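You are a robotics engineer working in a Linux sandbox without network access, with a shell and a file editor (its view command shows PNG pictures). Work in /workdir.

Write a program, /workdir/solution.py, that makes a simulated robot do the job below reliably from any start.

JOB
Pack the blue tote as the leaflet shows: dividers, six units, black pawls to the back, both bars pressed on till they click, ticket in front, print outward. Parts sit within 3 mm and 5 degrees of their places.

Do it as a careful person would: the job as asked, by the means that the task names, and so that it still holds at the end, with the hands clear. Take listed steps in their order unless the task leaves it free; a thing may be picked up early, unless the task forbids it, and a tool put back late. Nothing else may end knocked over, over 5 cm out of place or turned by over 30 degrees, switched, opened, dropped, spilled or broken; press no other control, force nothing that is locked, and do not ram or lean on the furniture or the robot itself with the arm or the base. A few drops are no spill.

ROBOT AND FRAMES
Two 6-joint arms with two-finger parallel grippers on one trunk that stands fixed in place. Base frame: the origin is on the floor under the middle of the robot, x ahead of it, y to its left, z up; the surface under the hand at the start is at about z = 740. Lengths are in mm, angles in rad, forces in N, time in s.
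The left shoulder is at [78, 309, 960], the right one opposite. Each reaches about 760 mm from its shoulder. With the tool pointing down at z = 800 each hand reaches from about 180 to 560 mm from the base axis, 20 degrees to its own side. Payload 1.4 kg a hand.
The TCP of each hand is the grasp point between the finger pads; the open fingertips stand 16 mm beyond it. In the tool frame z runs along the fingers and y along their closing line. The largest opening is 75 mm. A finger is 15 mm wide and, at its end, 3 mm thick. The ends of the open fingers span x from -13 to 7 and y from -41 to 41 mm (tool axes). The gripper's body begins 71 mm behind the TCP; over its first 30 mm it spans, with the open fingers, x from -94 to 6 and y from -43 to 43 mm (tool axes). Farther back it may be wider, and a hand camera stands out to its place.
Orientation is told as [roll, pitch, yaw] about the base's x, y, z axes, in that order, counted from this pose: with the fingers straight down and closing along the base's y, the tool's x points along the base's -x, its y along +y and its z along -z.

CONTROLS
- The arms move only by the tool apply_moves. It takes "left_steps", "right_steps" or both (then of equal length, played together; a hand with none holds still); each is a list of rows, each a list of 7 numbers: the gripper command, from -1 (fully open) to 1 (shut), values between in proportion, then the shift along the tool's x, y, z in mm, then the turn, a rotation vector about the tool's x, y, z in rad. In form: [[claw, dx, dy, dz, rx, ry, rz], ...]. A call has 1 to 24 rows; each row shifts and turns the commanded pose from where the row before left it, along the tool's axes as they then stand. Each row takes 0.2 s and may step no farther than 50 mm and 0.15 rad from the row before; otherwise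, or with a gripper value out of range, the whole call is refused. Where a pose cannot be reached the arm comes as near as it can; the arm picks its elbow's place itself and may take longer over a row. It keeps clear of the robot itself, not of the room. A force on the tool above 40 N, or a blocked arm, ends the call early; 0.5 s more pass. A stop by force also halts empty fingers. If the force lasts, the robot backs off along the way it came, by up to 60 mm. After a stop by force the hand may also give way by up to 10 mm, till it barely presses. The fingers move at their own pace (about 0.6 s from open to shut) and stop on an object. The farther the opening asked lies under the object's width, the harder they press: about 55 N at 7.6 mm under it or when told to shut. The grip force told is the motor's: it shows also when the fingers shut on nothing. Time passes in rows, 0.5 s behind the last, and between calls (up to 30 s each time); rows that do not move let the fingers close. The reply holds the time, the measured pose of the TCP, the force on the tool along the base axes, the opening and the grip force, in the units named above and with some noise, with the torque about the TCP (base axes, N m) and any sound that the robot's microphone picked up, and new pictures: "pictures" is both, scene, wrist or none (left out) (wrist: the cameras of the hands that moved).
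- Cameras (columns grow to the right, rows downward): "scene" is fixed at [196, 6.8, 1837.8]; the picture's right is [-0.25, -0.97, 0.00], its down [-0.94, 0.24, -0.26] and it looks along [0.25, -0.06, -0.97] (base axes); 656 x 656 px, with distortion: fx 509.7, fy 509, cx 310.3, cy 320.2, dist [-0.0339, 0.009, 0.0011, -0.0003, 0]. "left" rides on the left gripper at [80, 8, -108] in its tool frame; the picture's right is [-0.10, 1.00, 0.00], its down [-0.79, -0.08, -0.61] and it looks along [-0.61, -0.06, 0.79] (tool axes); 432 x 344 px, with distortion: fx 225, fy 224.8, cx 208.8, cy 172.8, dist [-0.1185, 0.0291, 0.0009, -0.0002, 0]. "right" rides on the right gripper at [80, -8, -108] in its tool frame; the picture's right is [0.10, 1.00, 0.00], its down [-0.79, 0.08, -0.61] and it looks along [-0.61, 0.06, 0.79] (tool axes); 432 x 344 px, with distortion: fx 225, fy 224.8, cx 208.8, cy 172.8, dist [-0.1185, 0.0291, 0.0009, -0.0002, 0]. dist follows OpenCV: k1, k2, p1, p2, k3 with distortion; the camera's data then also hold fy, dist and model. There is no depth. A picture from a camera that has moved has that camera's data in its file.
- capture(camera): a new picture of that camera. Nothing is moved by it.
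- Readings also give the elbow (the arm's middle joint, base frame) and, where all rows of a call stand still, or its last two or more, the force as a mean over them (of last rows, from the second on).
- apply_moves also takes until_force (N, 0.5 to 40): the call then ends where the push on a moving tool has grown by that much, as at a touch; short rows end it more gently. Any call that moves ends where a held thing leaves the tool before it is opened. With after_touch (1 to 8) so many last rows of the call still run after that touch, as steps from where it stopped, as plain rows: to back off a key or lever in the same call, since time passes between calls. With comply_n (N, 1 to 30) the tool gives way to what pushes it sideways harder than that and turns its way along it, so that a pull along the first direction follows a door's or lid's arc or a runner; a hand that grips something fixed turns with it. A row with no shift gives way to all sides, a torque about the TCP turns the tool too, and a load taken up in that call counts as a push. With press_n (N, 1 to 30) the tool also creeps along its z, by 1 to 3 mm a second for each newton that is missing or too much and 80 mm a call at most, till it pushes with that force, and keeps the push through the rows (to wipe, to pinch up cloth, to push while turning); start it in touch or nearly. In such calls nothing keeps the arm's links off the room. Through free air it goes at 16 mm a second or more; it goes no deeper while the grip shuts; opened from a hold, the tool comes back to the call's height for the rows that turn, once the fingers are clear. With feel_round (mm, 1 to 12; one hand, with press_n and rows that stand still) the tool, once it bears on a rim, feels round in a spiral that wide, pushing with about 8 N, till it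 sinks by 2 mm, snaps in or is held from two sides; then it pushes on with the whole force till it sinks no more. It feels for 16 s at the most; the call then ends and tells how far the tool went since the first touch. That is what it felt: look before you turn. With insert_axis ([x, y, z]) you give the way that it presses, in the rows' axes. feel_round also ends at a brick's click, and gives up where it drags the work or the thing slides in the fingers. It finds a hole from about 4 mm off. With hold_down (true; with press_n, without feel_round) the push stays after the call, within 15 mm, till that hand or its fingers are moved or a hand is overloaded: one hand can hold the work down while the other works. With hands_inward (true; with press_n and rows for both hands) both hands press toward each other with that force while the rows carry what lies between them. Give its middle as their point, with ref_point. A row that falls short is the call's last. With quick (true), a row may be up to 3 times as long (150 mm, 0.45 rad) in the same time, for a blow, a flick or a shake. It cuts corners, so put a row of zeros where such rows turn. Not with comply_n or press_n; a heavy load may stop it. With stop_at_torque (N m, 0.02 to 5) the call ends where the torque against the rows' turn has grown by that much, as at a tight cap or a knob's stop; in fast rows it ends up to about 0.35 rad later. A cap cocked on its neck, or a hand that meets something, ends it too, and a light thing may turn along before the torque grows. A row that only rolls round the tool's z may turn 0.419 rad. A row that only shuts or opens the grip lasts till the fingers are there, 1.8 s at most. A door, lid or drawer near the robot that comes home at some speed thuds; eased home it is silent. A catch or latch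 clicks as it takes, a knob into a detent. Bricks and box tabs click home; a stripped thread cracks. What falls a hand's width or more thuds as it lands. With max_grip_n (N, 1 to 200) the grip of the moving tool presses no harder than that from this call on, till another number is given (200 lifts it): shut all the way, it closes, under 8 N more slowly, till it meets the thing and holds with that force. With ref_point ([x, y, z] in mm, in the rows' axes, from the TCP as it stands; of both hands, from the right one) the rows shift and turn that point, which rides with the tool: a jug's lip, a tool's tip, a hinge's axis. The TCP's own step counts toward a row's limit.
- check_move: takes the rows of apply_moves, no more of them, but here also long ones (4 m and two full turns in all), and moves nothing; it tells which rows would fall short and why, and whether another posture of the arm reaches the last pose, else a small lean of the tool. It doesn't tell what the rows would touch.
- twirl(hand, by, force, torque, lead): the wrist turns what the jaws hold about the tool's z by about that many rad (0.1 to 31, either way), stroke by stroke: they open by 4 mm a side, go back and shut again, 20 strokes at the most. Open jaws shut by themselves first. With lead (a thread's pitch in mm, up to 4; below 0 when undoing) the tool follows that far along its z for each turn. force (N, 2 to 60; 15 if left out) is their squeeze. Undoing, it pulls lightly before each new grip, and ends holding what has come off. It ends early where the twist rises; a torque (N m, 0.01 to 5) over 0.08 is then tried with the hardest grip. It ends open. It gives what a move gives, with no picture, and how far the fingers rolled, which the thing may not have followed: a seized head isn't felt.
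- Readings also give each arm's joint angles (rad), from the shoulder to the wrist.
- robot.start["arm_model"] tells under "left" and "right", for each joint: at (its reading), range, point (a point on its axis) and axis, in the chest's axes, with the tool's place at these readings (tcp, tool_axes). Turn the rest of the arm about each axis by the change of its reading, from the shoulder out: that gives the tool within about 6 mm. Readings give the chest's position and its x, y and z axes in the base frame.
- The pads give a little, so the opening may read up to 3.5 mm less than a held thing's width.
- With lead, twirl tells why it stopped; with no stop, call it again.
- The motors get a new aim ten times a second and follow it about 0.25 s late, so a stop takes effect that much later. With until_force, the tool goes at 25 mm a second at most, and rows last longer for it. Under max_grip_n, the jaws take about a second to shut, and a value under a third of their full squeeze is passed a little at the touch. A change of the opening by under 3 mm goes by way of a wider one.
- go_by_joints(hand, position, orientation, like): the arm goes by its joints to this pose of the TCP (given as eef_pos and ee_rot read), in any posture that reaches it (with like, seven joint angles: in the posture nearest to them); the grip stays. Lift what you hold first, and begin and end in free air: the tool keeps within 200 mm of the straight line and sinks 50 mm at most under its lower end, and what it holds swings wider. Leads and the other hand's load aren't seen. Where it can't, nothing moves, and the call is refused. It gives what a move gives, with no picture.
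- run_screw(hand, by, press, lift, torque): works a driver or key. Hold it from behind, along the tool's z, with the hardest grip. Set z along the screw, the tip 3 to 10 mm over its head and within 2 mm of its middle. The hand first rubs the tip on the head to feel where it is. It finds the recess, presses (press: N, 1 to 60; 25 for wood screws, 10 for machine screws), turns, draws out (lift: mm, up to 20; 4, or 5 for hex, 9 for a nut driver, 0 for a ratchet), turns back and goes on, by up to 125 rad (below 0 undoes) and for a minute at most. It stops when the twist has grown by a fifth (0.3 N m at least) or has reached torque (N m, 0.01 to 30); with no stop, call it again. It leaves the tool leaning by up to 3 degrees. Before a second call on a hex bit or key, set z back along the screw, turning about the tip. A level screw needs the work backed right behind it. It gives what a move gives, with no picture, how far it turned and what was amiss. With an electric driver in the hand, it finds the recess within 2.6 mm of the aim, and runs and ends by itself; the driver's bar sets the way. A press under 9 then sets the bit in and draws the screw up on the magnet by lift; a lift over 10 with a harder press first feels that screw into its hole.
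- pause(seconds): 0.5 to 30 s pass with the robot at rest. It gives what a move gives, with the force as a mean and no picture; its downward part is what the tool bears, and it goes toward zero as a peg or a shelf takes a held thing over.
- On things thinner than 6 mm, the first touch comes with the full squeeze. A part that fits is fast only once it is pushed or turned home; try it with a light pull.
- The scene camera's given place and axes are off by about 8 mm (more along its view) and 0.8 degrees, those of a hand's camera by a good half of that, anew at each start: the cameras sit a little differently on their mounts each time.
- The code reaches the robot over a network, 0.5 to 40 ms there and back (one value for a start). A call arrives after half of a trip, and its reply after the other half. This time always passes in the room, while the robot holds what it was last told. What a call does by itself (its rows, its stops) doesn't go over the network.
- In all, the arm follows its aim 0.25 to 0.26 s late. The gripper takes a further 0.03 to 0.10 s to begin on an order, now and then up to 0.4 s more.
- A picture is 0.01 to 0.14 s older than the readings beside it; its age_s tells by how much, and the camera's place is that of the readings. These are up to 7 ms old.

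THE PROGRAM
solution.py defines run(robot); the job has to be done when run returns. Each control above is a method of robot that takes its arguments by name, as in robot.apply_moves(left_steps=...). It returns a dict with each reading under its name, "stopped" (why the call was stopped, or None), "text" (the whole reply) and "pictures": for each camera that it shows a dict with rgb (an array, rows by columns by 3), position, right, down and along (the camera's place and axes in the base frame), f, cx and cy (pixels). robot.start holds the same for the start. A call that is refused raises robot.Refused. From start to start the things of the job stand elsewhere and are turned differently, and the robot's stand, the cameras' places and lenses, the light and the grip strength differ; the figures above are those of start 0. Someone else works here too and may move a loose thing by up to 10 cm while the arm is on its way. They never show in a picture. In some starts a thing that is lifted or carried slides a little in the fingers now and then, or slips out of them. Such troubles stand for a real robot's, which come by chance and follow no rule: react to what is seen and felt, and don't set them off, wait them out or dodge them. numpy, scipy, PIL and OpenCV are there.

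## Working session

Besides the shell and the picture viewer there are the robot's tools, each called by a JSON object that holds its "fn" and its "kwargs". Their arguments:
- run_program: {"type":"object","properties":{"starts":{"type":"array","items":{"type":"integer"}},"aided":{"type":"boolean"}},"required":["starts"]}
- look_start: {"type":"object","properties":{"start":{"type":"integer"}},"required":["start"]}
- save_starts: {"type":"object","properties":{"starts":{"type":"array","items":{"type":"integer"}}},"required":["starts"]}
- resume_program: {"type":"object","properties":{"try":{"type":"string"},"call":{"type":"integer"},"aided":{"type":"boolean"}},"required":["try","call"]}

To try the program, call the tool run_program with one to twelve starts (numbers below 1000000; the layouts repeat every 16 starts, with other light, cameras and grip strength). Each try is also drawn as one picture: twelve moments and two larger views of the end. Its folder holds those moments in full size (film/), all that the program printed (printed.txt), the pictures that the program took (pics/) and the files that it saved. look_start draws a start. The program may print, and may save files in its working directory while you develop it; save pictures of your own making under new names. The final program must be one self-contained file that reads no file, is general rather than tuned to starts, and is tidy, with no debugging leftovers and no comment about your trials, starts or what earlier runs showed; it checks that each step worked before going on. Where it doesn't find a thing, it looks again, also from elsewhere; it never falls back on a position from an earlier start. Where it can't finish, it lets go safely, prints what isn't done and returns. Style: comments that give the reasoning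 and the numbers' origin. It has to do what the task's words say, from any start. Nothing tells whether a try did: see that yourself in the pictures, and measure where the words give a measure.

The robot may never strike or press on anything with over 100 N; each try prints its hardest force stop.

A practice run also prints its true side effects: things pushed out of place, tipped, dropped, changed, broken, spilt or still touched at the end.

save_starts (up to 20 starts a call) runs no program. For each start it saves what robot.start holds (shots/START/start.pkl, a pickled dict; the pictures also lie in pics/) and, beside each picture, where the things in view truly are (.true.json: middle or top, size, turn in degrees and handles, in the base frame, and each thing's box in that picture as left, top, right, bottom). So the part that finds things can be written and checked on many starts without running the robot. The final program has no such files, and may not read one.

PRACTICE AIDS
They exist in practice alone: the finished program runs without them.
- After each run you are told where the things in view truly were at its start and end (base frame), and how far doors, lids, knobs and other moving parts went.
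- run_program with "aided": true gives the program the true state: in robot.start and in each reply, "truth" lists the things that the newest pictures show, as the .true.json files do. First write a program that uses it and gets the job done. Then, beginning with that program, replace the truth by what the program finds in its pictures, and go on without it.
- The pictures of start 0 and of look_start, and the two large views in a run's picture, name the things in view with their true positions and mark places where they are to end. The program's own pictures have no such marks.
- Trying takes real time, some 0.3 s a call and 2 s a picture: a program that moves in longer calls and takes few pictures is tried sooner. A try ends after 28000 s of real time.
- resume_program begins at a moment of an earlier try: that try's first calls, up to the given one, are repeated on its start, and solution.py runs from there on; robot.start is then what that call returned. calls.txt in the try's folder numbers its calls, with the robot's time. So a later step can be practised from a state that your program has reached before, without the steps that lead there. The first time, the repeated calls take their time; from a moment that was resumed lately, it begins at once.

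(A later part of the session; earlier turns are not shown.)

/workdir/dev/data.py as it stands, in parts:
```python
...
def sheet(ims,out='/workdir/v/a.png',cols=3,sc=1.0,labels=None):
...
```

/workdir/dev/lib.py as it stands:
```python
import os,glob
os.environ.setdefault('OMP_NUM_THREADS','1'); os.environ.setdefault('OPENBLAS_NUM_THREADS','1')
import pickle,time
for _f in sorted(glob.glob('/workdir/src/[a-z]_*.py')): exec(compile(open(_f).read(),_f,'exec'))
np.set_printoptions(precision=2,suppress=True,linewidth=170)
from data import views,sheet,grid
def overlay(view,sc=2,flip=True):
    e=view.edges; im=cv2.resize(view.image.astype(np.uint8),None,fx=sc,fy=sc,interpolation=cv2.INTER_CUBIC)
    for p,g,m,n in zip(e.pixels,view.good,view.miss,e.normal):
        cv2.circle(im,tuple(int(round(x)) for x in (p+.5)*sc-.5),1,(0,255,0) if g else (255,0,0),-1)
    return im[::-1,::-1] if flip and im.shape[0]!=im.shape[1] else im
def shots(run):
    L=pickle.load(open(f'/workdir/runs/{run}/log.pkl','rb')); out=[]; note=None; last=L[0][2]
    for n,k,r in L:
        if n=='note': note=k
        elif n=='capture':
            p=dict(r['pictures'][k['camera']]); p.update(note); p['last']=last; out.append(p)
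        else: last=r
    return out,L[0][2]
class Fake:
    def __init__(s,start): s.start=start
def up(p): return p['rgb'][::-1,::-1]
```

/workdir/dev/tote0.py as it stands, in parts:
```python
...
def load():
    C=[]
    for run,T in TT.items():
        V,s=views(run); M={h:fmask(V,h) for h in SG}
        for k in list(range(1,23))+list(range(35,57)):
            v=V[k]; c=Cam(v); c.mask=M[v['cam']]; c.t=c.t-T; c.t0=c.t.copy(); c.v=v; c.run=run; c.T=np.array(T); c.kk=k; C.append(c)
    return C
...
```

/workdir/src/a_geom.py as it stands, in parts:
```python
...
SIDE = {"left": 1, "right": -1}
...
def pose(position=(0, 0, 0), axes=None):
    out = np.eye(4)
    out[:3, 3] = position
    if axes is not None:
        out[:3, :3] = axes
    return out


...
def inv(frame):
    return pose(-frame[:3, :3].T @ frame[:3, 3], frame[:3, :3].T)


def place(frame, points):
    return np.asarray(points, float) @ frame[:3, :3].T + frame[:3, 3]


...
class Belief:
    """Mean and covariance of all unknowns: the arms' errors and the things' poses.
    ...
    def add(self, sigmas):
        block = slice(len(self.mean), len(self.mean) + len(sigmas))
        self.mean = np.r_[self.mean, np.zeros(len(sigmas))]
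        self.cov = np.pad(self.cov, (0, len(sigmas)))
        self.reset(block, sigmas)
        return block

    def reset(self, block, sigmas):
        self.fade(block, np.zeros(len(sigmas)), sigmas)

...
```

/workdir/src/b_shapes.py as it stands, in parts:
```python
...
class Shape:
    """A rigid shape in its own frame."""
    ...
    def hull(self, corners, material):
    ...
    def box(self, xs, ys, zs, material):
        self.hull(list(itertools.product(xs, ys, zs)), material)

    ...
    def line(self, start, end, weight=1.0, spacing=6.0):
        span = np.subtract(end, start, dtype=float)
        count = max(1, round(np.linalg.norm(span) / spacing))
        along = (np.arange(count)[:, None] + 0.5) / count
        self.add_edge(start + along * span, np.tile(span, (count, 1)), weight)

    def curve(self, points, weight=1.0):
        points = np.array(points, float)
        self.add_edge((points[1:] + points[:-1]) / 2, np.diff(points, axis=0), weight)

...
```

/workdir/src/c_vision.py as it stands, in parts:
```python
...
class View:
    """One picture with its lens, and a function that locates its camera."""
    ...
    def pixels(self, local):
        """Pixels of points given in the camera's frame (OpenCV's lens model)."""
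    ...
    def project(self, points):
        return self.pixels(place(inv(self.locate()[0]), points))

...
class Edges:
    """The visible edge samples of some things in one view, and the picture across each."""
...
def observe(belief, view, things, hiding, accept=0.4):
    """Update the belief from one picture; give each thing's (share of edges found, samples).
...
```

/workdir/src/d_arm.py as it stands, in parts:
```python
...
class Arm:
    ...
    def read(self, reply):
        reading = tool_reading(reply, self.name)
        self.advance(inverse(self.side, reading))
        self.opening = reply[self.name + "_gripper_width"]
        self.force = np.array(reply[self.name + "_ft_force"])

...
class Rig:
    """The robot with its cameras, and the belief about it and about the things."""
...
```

View /workdir/v/a.png

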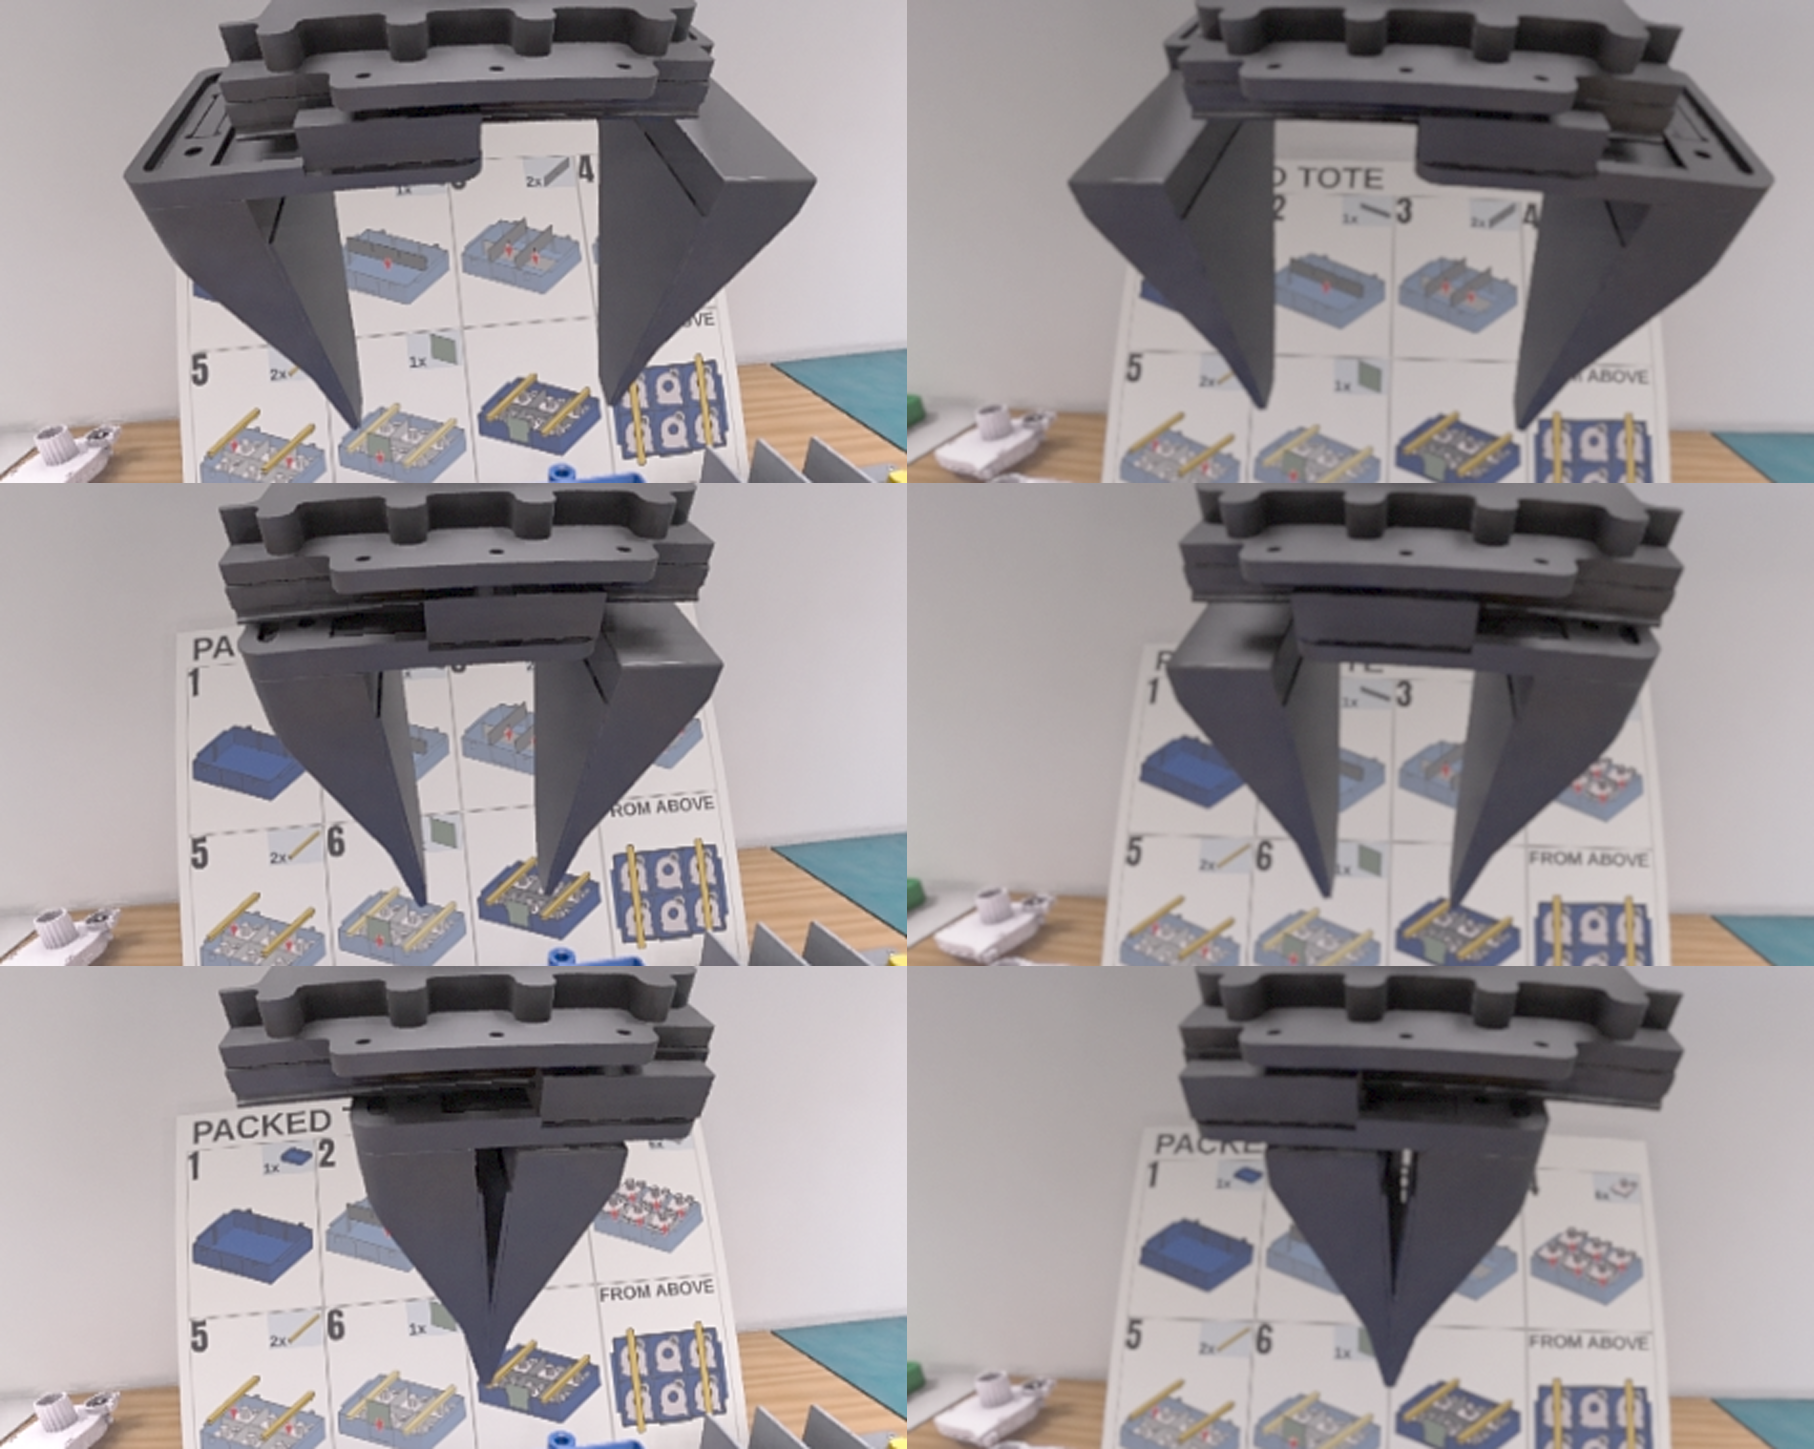

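```bash
cd /workdir/dev; cat > t.py <<'E'
from lib import *
from scipy.optimize import least_squares
V,st=shots('007_start5')
M=[v for v in V if v['tag']=='fingers']
rig=Rig(Fake(st))
for h in SIDE: print(rig.arms[h].mount.round(4).tolist())
def raw(x,y,col,row): return np.array([431-((x-907*col+.5)/2.1-.5),343-((y-483*row+.5)/2.1-.5)])
K={'A outer top':(-1,[(817,181),(722,664),(627,1148)],[(1069,182),(1168,665),(1266,1148)]),
'A inner top':(-1,[(723,182),(622,665),(516,1148)],[(1165,182),(1272,666),(1378,1148)]),
'A knee':(-1,[(797,215),(703,698),(615,1180)],[(1088,215),(1185,698),(1277,1180)]),
'A tip':(-1,[(612,404),(549,895),(491,1385)],[(1262,408),(1328,897),(1388,1386)]),
'B top':(1,[(125,176),(240,648),(352,1122)],[(1774,180),(1660,650),(1547,1118)]),
'B knee':(1,[(187,275),(295,753),(392,1228)],[(1708,275),(1604,750),(1502,1225)]),
'B bend':(1,[(305,357),(380,838),(453,1315)],[(1585,358),(1505,838),(1428,1318)]),
'B tip':(1,[(358,428),(423,905),(488,1385)],[(1520,429),(1454,908),(1392,1386)]),
'B carriage':(1,[(480,122),(605,594),None],[(1418,117),(1292,594),None]),
'B carr low':(1,[(478,176),(597,658),(697,1128)],[(1420,180),(1302,660),(1195,1130)]),
'body corner':(0,[(712,58),(713,542),(714,1025)],[(1179,58),(1179,542),(1179,1025)]),
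}
for name,(s,a,b) in K.items():
    out=[]
    for col,(h,P) in enumerate((('left',a),('right',b))):
        m=rig.arms[h].mount; v=View(M[5*col],lambda:(m,None)); sd=SIDE[h]
        f=lambda X:np.concatenate([v.project(np.array([[X[0],sd*(X[1]+s*w/2),X[2]]]))[0]-raw(*p,col,k) for k,(p,w) in enumerate(zip(P,(75,35,0))) if p])
        r=least_squares(f,[0,0,-30]); out.append((r.x.round(1),abs(r.fun).max().round(1)))
    print(name,out)
E
python t.py
```

```text
[[-0.0978, -0.7881, -0.6077, 79.5254], [0.9952, -0.0768, -0.0605, 8.9402], [0.001, -0.6107, 0.7918, -107.8512], [0.0, 0.0, 0.0, 1.0]]
[[0.098, -0.7872, -0.6089, 80.2539], [0.9952, 0.0774, 0.0602, -8.2863], [-0.0003, -0.6118, 0.791, -107.5553], [0.0, 0.0, 0.0, 1.0]]
A outer top [(array([ 11. , -25.4, -64.1]), np.float64(0.6)), (array([ 11. , -17.1, -63.5]), np.float64(1.0))]
A inner top [(array([ 10.5,  -6.4, -64.1]), np.float64(1.7)), (array([ 10.6,   1.8, -63.8]), np.float64(2.1))]
A knee [(array([ 11.3, -24.6, -57.2]), np.float64(1.6)), (array([ 11.4, -16. , -57. ]), np.float64(1.9))]
A tip [(array([ 8.7, -5.3, 14.2]), np.float64(1.0)), (array([10.6,  5.4, 11.6]), np.float64(0.3))]
B top [(array([  7.5,  20.6, -69.4]), np.float64(1.2)), (array([  9.1,  28.7, -70.5]), np.float64(1.6))]
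B knee [(array([ 13.2,  16. , -51.7]), np.float64(1.3)), (array([ 14.4,  24.6, -53.5]), np.float64(1.2))]
B bend [(array([  4.2,   5.4, -14.3]), np.float64(1.2)), (array([  8.9,  14.4, -20. ]), np.float64(1.5))]
B tip [(array([10.6, -3.5, 11.1]), np.float64(1.4)), (array([ 9.7,  6.8, 13. ]), np.float64(0.7))]
B carriage [(array([  7.6, -37.6, -74.4]), np.float64(1.9)), (array([  6.5, -29.6, -74.2]), np.float64(0.3))]
B carr low [(array([ 11.3, -36.9, -66.8]), np.float64(3.0)), (array([ 11.7, -28.3, -66.4]), np.float64(2.7))]
body corner [(array([ 37.7, -16.8, -93.5]), np.float64(0.5)), (array([ 49.7,  -7.1, -97.1]), np.float64(0.3))]
```

```bash
cd /workdir/dev; cat > fit.py <<'E'
from lib import *
import lib
class Params:
    """shape parameters as a block of the belief; build(dict)->list of shapes"""
    def __init__(s,belief,build,values,sigmas):
        s.b=belief; s.build=build; s.v=dict(values); s.keys=[k for k in values if sigmas.get(k,sigmas['*'])>0]
        s.sig=np.array([sigmas.get(k,sigmas['*']) for k in s.keys],float); s.block=belief.add(s.sig); s.lin()
    def lin(s):
        s.shapes=s.build(s.v); D=[s.build({**s.v,k:s.v[k]+1e-3}) for k in s.keys]
        for i,sh in enumerate(s.shapes):
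            sh.dP=np.stack([(d[i].points-sh.points)/1e-3 if d[i].points.shape==sh.points.shape else 0*sh.points for d in D],-1); sh.par=s
    def absorb(s,damp=1.):
        s.sd=np.sqrt(np.diag(s.b.cov)[s.block])
        for k,x in zip(s.keys,s.b.mean[s.block]): s.v[k]+=damp*x
        s.b.reset(s.block,s.sig); s.lin()
    def show(s): print(' '.join(f'{k}={s.v[k]:.2f}({d:.2f})' for k,d in zip(s.keys,s.sd)))
_init=Edges.__init__; _pred=Edges.predict
def predict(self):
    if not hasattr(self,'base'):
        self.base=self.local.copy(); self.idx=np.zeros(len(self.owner),int)
        for k,t in enumerate(self.things):
            m=self.owner==k
            if m.any(): self.idx[m]=np.linalg.norm(self.base[m][:,None]-t.shape.points[None],axis=-1).argmin(1)
    for k,t in enumerate(self.things):
        if hasattr(t.shape,'dP'):
            m=self.owner==k; p=t.shape.par; self.local[m]=self.base[m]+t.shape.dP[self.idx[m]]@p.b.mean[p.block]
    off,sl=_pred(self); back=inv(self.view.locate()[0])
    for k,t in enumerate(self.things):
        if hasattr(t.shape,'dP'):
            m=self.owner==k; p=t.shape.par
            if not m.any(): continue
            pr=place(back@t.frame,self.local[m]+.05*np.r_[np.zeros((1,3)),np.eye(3)][:,None])
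            a=(self.view.pixels(pr)*self.normal[m]).sum(-1); g=(a[1:]-a[0]).T/.05
            sl[m,p.block]=np.einsum('ni,nik->nk',g,t.shape.dP[self.idx[m]])
    return off,sl
Edges.predict=predict
E
cat > fing0.py <<'E'
from fit import *
G=dict(tx=8,ty=2.8,tz=14,bx=8,by=7,bz=-12,kx=11,ky=20.3,kz=-54,ax=11,ay=21.3,az=-64,px=9,py=24.6,pz=-70,qx=12,qy=20.3,qz=-53,
 ix=-8,iy=0,iz=14,jx=-60,jy=1,jz=-45,ux=0,uz=-76,cx=10,cz=-66.5,cy=33)
def build(g):
    g=type('o',(),g); out=[]
    for s in (1,-1):
        sh=Shape(); f=lambda P:np.array(P,float)*[1,s,1]
        tip=(g.tx,g.ty,g.tz); bend=(g.bx,g.by,g.bz); knee=(g.qx,g.qy,g.qz) if s>0 else (g.kx,g.ky,g.kz); top=(g.px,g.py,g.pz) if s>0 else (g.ax,g.ay,g.az)
        i=(g.ix,g.iy,g.iz); j=(g.jx,g.jy,g.jz)
        mid=np.add(i,np.subtract(j,i)*(g.bz-g.iz)/(g.jz-g.iz)); root=np.add(i,np.subtract(j,i)*(-62-g.iz)/(g.jz-g.iz))
        sh.hull(f([tip,(g.tx,0,g.tz),i,bend,(g.bx,0,g.bz),mid,(g.ix,g.ty-.5,g.iz),mid+[0,g.by-2,0]]),'black')
        sh.hull(f([bend,(g.bx,0,g.bz),mid,knee,top,(top[0],2,top[2]),root,(-75,top[1],top[2]),(-75,2,top[2])]),'black')
        L=lambda a,b,n,t0=0,t1=1:sh.curve(f(np.add(a,np.subtract(b,a)*np.linspace(t0,t1,n+1)[:,None])))
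        L(tip,bend,8,.1,.9); L(bend,knee,12,.1,.9); L(knee,top,3,.15,.85); L(i,j,14,.08,1); L(top,(-30,top[1],top[2]),8,.1,1)
        sh.curve(f([(g.tx,.5,g.tz),(g.tx,g.ty-.5,g.tz)]))
        if s>0:
            sh.box((-5,g.cx),(-g.cy,20),(-74,g.cz),'black'); L((g.cx,-30,g.cz),(g.cx,0,g.cz),6)
        out.append(sh)
    sh=Shape(); sh.box((-94,g.ux),(-43,43),(-110,g.uz),'black'); sh.line((g.ux,-40,g.uz),(g.ux,40,g.uz),1,4); out.append(sh)
    return out
class Part:
    def __init__(s,name,k): s.name=name; s.k=k
    @property
    def shape(s): return P.shapes[s.k]
    def locate(s): return pose((0,(1,-1,0)[s.k]*W/2,0)),np.zeros((6,len(B.mean)))
    @property
    def frame(s): return s.locate()[0]
B=Belief(); MB=B.add(np.ones(6)); P=Params(B,build,G,{'*':2,'cy':0,'iz':0,'jz':0,'cz':.01,'uz':.01}); parts=[Part(n,k) for k,n in enumerate('BAP')]
def mirror(p):
    p=dict(p); p['rgb']=p['rgb'][:,::-1]; p['cx']=431-p['cx']; p['dist']=np.array(p['dist'])*[1,1,1,-1,1]; return p
groups=[]
for run in ('007_start5','007_start13'):
    V,st=shots(run); rig=Rig(Fake(st))
    for h in SIDE: groups.append((h,rig.arms[h].mount,[(v,v['state'][h][2]) for v in V if v['arm']==h and v['tag'] in('fingers',) and v['state'][h][2]>30]))
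for s in range(16):
    st=pickle.load(open(f'../shots/{s}/start.pkl','rb')); rig=Rig(Fake(st))
    for h in SIDE: groups.append((h,rig.arms[h].mount,[(st['pictures'][h],75)]))
for it in range(5):
    ims=[];E=[];SH=[]
    for h,m,vs in groups:
        B.reset(MB,np.array([4,3,5,.008,.008,.008]))
        if h=='right': m=np.diag([1,-1,1,1.])@m@np.diag([-1,1,1,1.])
        for p,W in vs:
            v=View(mirror(p) if h=='right' else p,lambda:B.frame(np.eye(4),None,m,MB))
            r=observe(B,v,parts,lambda:[],.3); SH.append(np.mean([x[0] for x in r.values()])); ims.append(overlay(v)[:460])
        E.append(B.mean[MB].copy())
    P.absorb(); print(np.round(SH,1)); E=np.array(E)*[1,1,1,1e3,1e3,1e3]; print(E.mean(0),E.std(0))
P.show(); sheet([ims[k] for k in (0,2,5,9,14,17)],cols=2)
E
time python fing0.py 2>&1 | tail -8
```

```text
[ 1.07  0.24  0.82  0.15 -2.13  0.83] [2.65 3.2  5.17 4.07 4.76 3.3 ]
[0.8 0.7 0.7 0.7 0.7 0.7 0.8 0.7 0.7 0.8 0.8 0.7 0.7 0.8 0.8 0.7 0.8 0.8 0.8 0.8 0.8 0.6 0.8 0.7 0.8 0.8 0.8 0.8 0.7 0.7 0.8 0.8 0.7 0.8 0.7 0.8 0.8 0.4 0.8 0.7 0.9 0.8
 0.8 0.7]
[0.76 0.47 0.43 0.04 0.16 2.06] [2.89 3.24 5.15 3.91 4.55 3.18]
[0.7 0.6 0.6 0.7 0.6 0.6 0.8 0.8 0.6 0.7 0.7 0.6 0.8 0.7 0.7 0.7 0.7 0.7 0.7 0.8 0.7 0.3 0.7 0.8 0.7 0.8 0.7 0.6 0.6 0.6 0.7 0.7 0.7 0.7 0.7 0.7 0.8 0.4 0.8 0.8 0.4 0.7
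 0.8 0.8]
[ 0.57  0.22  0.21 -0.96 -1.06  1.32] [2.57 3.2  4.58 3.94 5.04 3.25]
tx=5.18(0.55) ty=2.70(0.15) tz=17.44(0.53) bx=5.18(0.52) by=7.48(0.16) bz=-9.34(0.46) kx=5.12(0.61) ky=25.10(0.36) kz=-51.37(0.43) ax=5.52(0.53) ay=24.76(0.26) az=-59.74(0.27) px=2.06(0.59) py=25.57(0.26) pz=-66.45(0.34) qx=4.07(0.60) qy=24.21(0.25) qz=-46.73(0.43) ix=-9.29(0.98) iy=-0.38(0.18) jx=-62.23(1.45) jy=2.83(0.34) ux=-7.83(0.80) uz=-76.00(0.01) cx=7.13(0.62) cz=-66.50(0.01)
real	0m10.863s
user	0m8.373s
sys	0m2.455s
```

View /workdir/v/a.png

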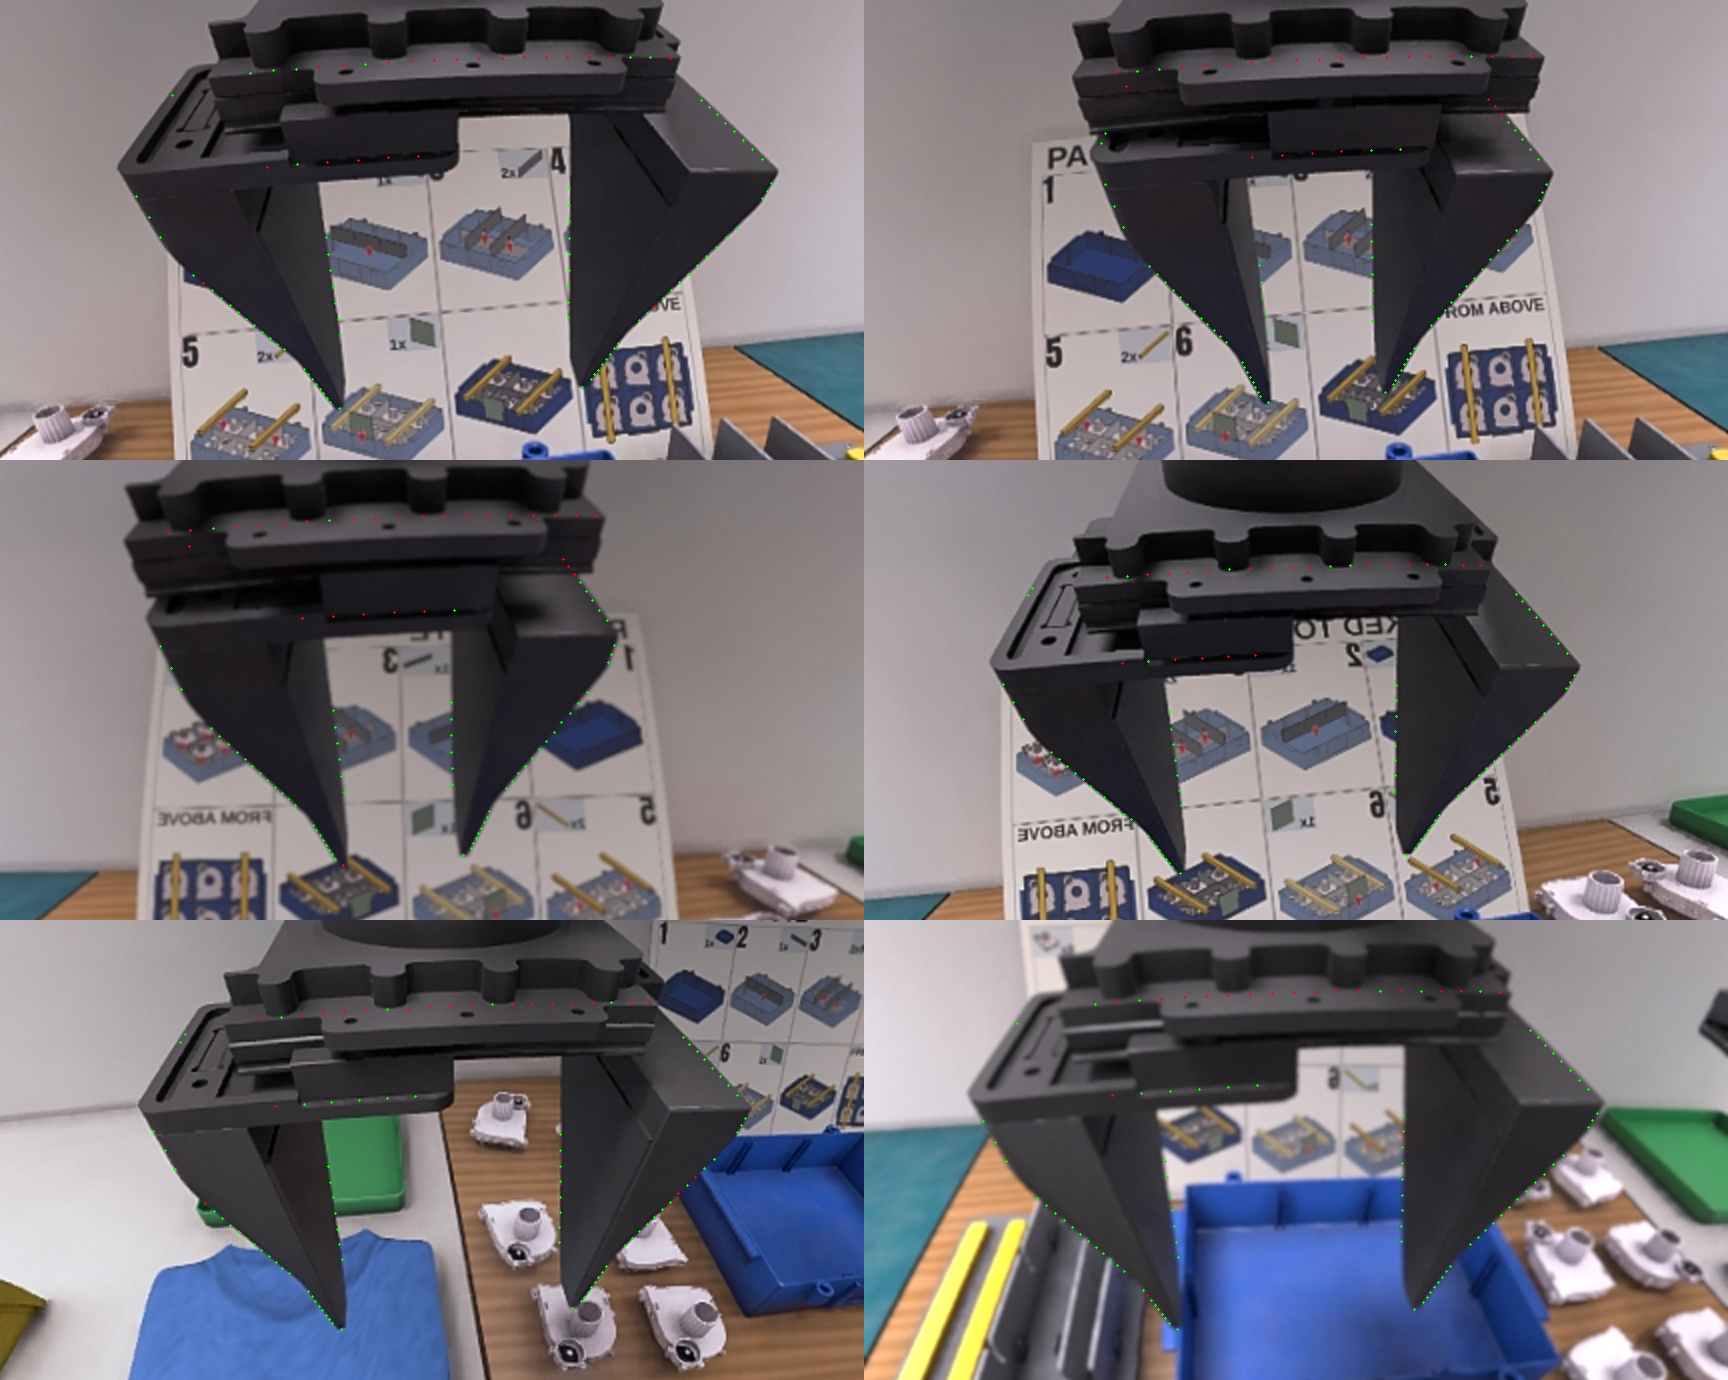

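```bash
cd /workdir/dev; python - <<'E'
s=open('fing0.py').read()
import re
s=s[:s.index('G=dict')]+"G=dict(tx=6,ty=2.7,tz=16.5,bx=6,by=7.5,bz=-10,kx=6,ky=25,kz=-52,ax=6,ay=24.8,az=-60,px=3,py=25.5,pz=-66.5,qx=5,qy=24.2,qz=-47,ix=-9,iy=-.3,iz=14,jx=-62,jy=2.8,jz=-45,ux=2,uz=-70.5,cx=5,cz=-62,cy=34,ex=-8,ez=-78,ey=43)\n"+s[s.index('def build'):]
s=s.replace("sh.box((-5,g.cx),(-g.cy,20),(-74,g.cz),'black'); L((g.cx,-30,g.cz),(g.cx,0,g.cz),6)","sh.box((-25,g.cx),(-g.cy,20),(-70,-67),'black'); sh.box((g.cx-4,g.cx),(-g.cy,20),(-70,g.cz),'black'); L((g.cx,-30,g.cz),(g.cx,-10,g.cz),6); L((g.cx,-g.cy,-70),(g.cx,-g.cy,g.cz-2),2)")
s=s.replace("'cy':0,","'tx':.001,'tz':.001,'ex':0,'ey':0,'ez':0,").replace("'cz':.01,'uz':.01","'cz':1,'uz':.01")
s=s.replace("sh.box((-25,g.cx),(-g.cy,20),(-70,-67),'black'); ","")
open('fing0.py','w').write(s)
E
time python fing0.py 2>&1 | tail -4
```

```text
[0.8 0.7 0.8 0.8 0.8 0.7 0.8 0.8 0.7 0.8 0.8 0.7 0.8 0.6 0.7 0.7 0.8 0.8 0.8 0.7 0.7 0.6 0.8 0.7 0.7 0.8 0.7 0.8 0.7 0.8 0.8 0.7 0.7 0.8 0.7 0.8 0.7 0.6 0.8 0.8 0.7 0.6
 0.8 0.7]
[ 1.38  0.27 -0.71 -0.35 -1.79  1.26] [2.72 3.01 5.17 4.52 5.08 4.43]
tx=6.00(0.00) ty=2.86(0.08) tz=16.50(0.00) bx=6.30(0.27) by=7.50(0.15) bz=-10.90(0.45) kx=6.42(0.39) ky=24.90(0.33) kz=-53.08(0.39) ax=6.35(0.27) ay=25.00(0.23) az=-61.15(0.24) px=3.09(0.29) py=25.68(0.20) pz=-67.98(0.24) qx=5.50(0.36) qy=24.01(0.23) qz=-48.45(0.37) ix=-6.99(0.86) iy=-0.35(0.18) jx=-60.21(1.39) jy=2.76(0.32) ux=1.03(0.34) uz=-70.50(0.01) cx=4.79(0.27) cz=-65.03(0.24) cy=35.04(0.08)
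real	0m12.965s
user	0m9.416s
sys	0m3.542s
```

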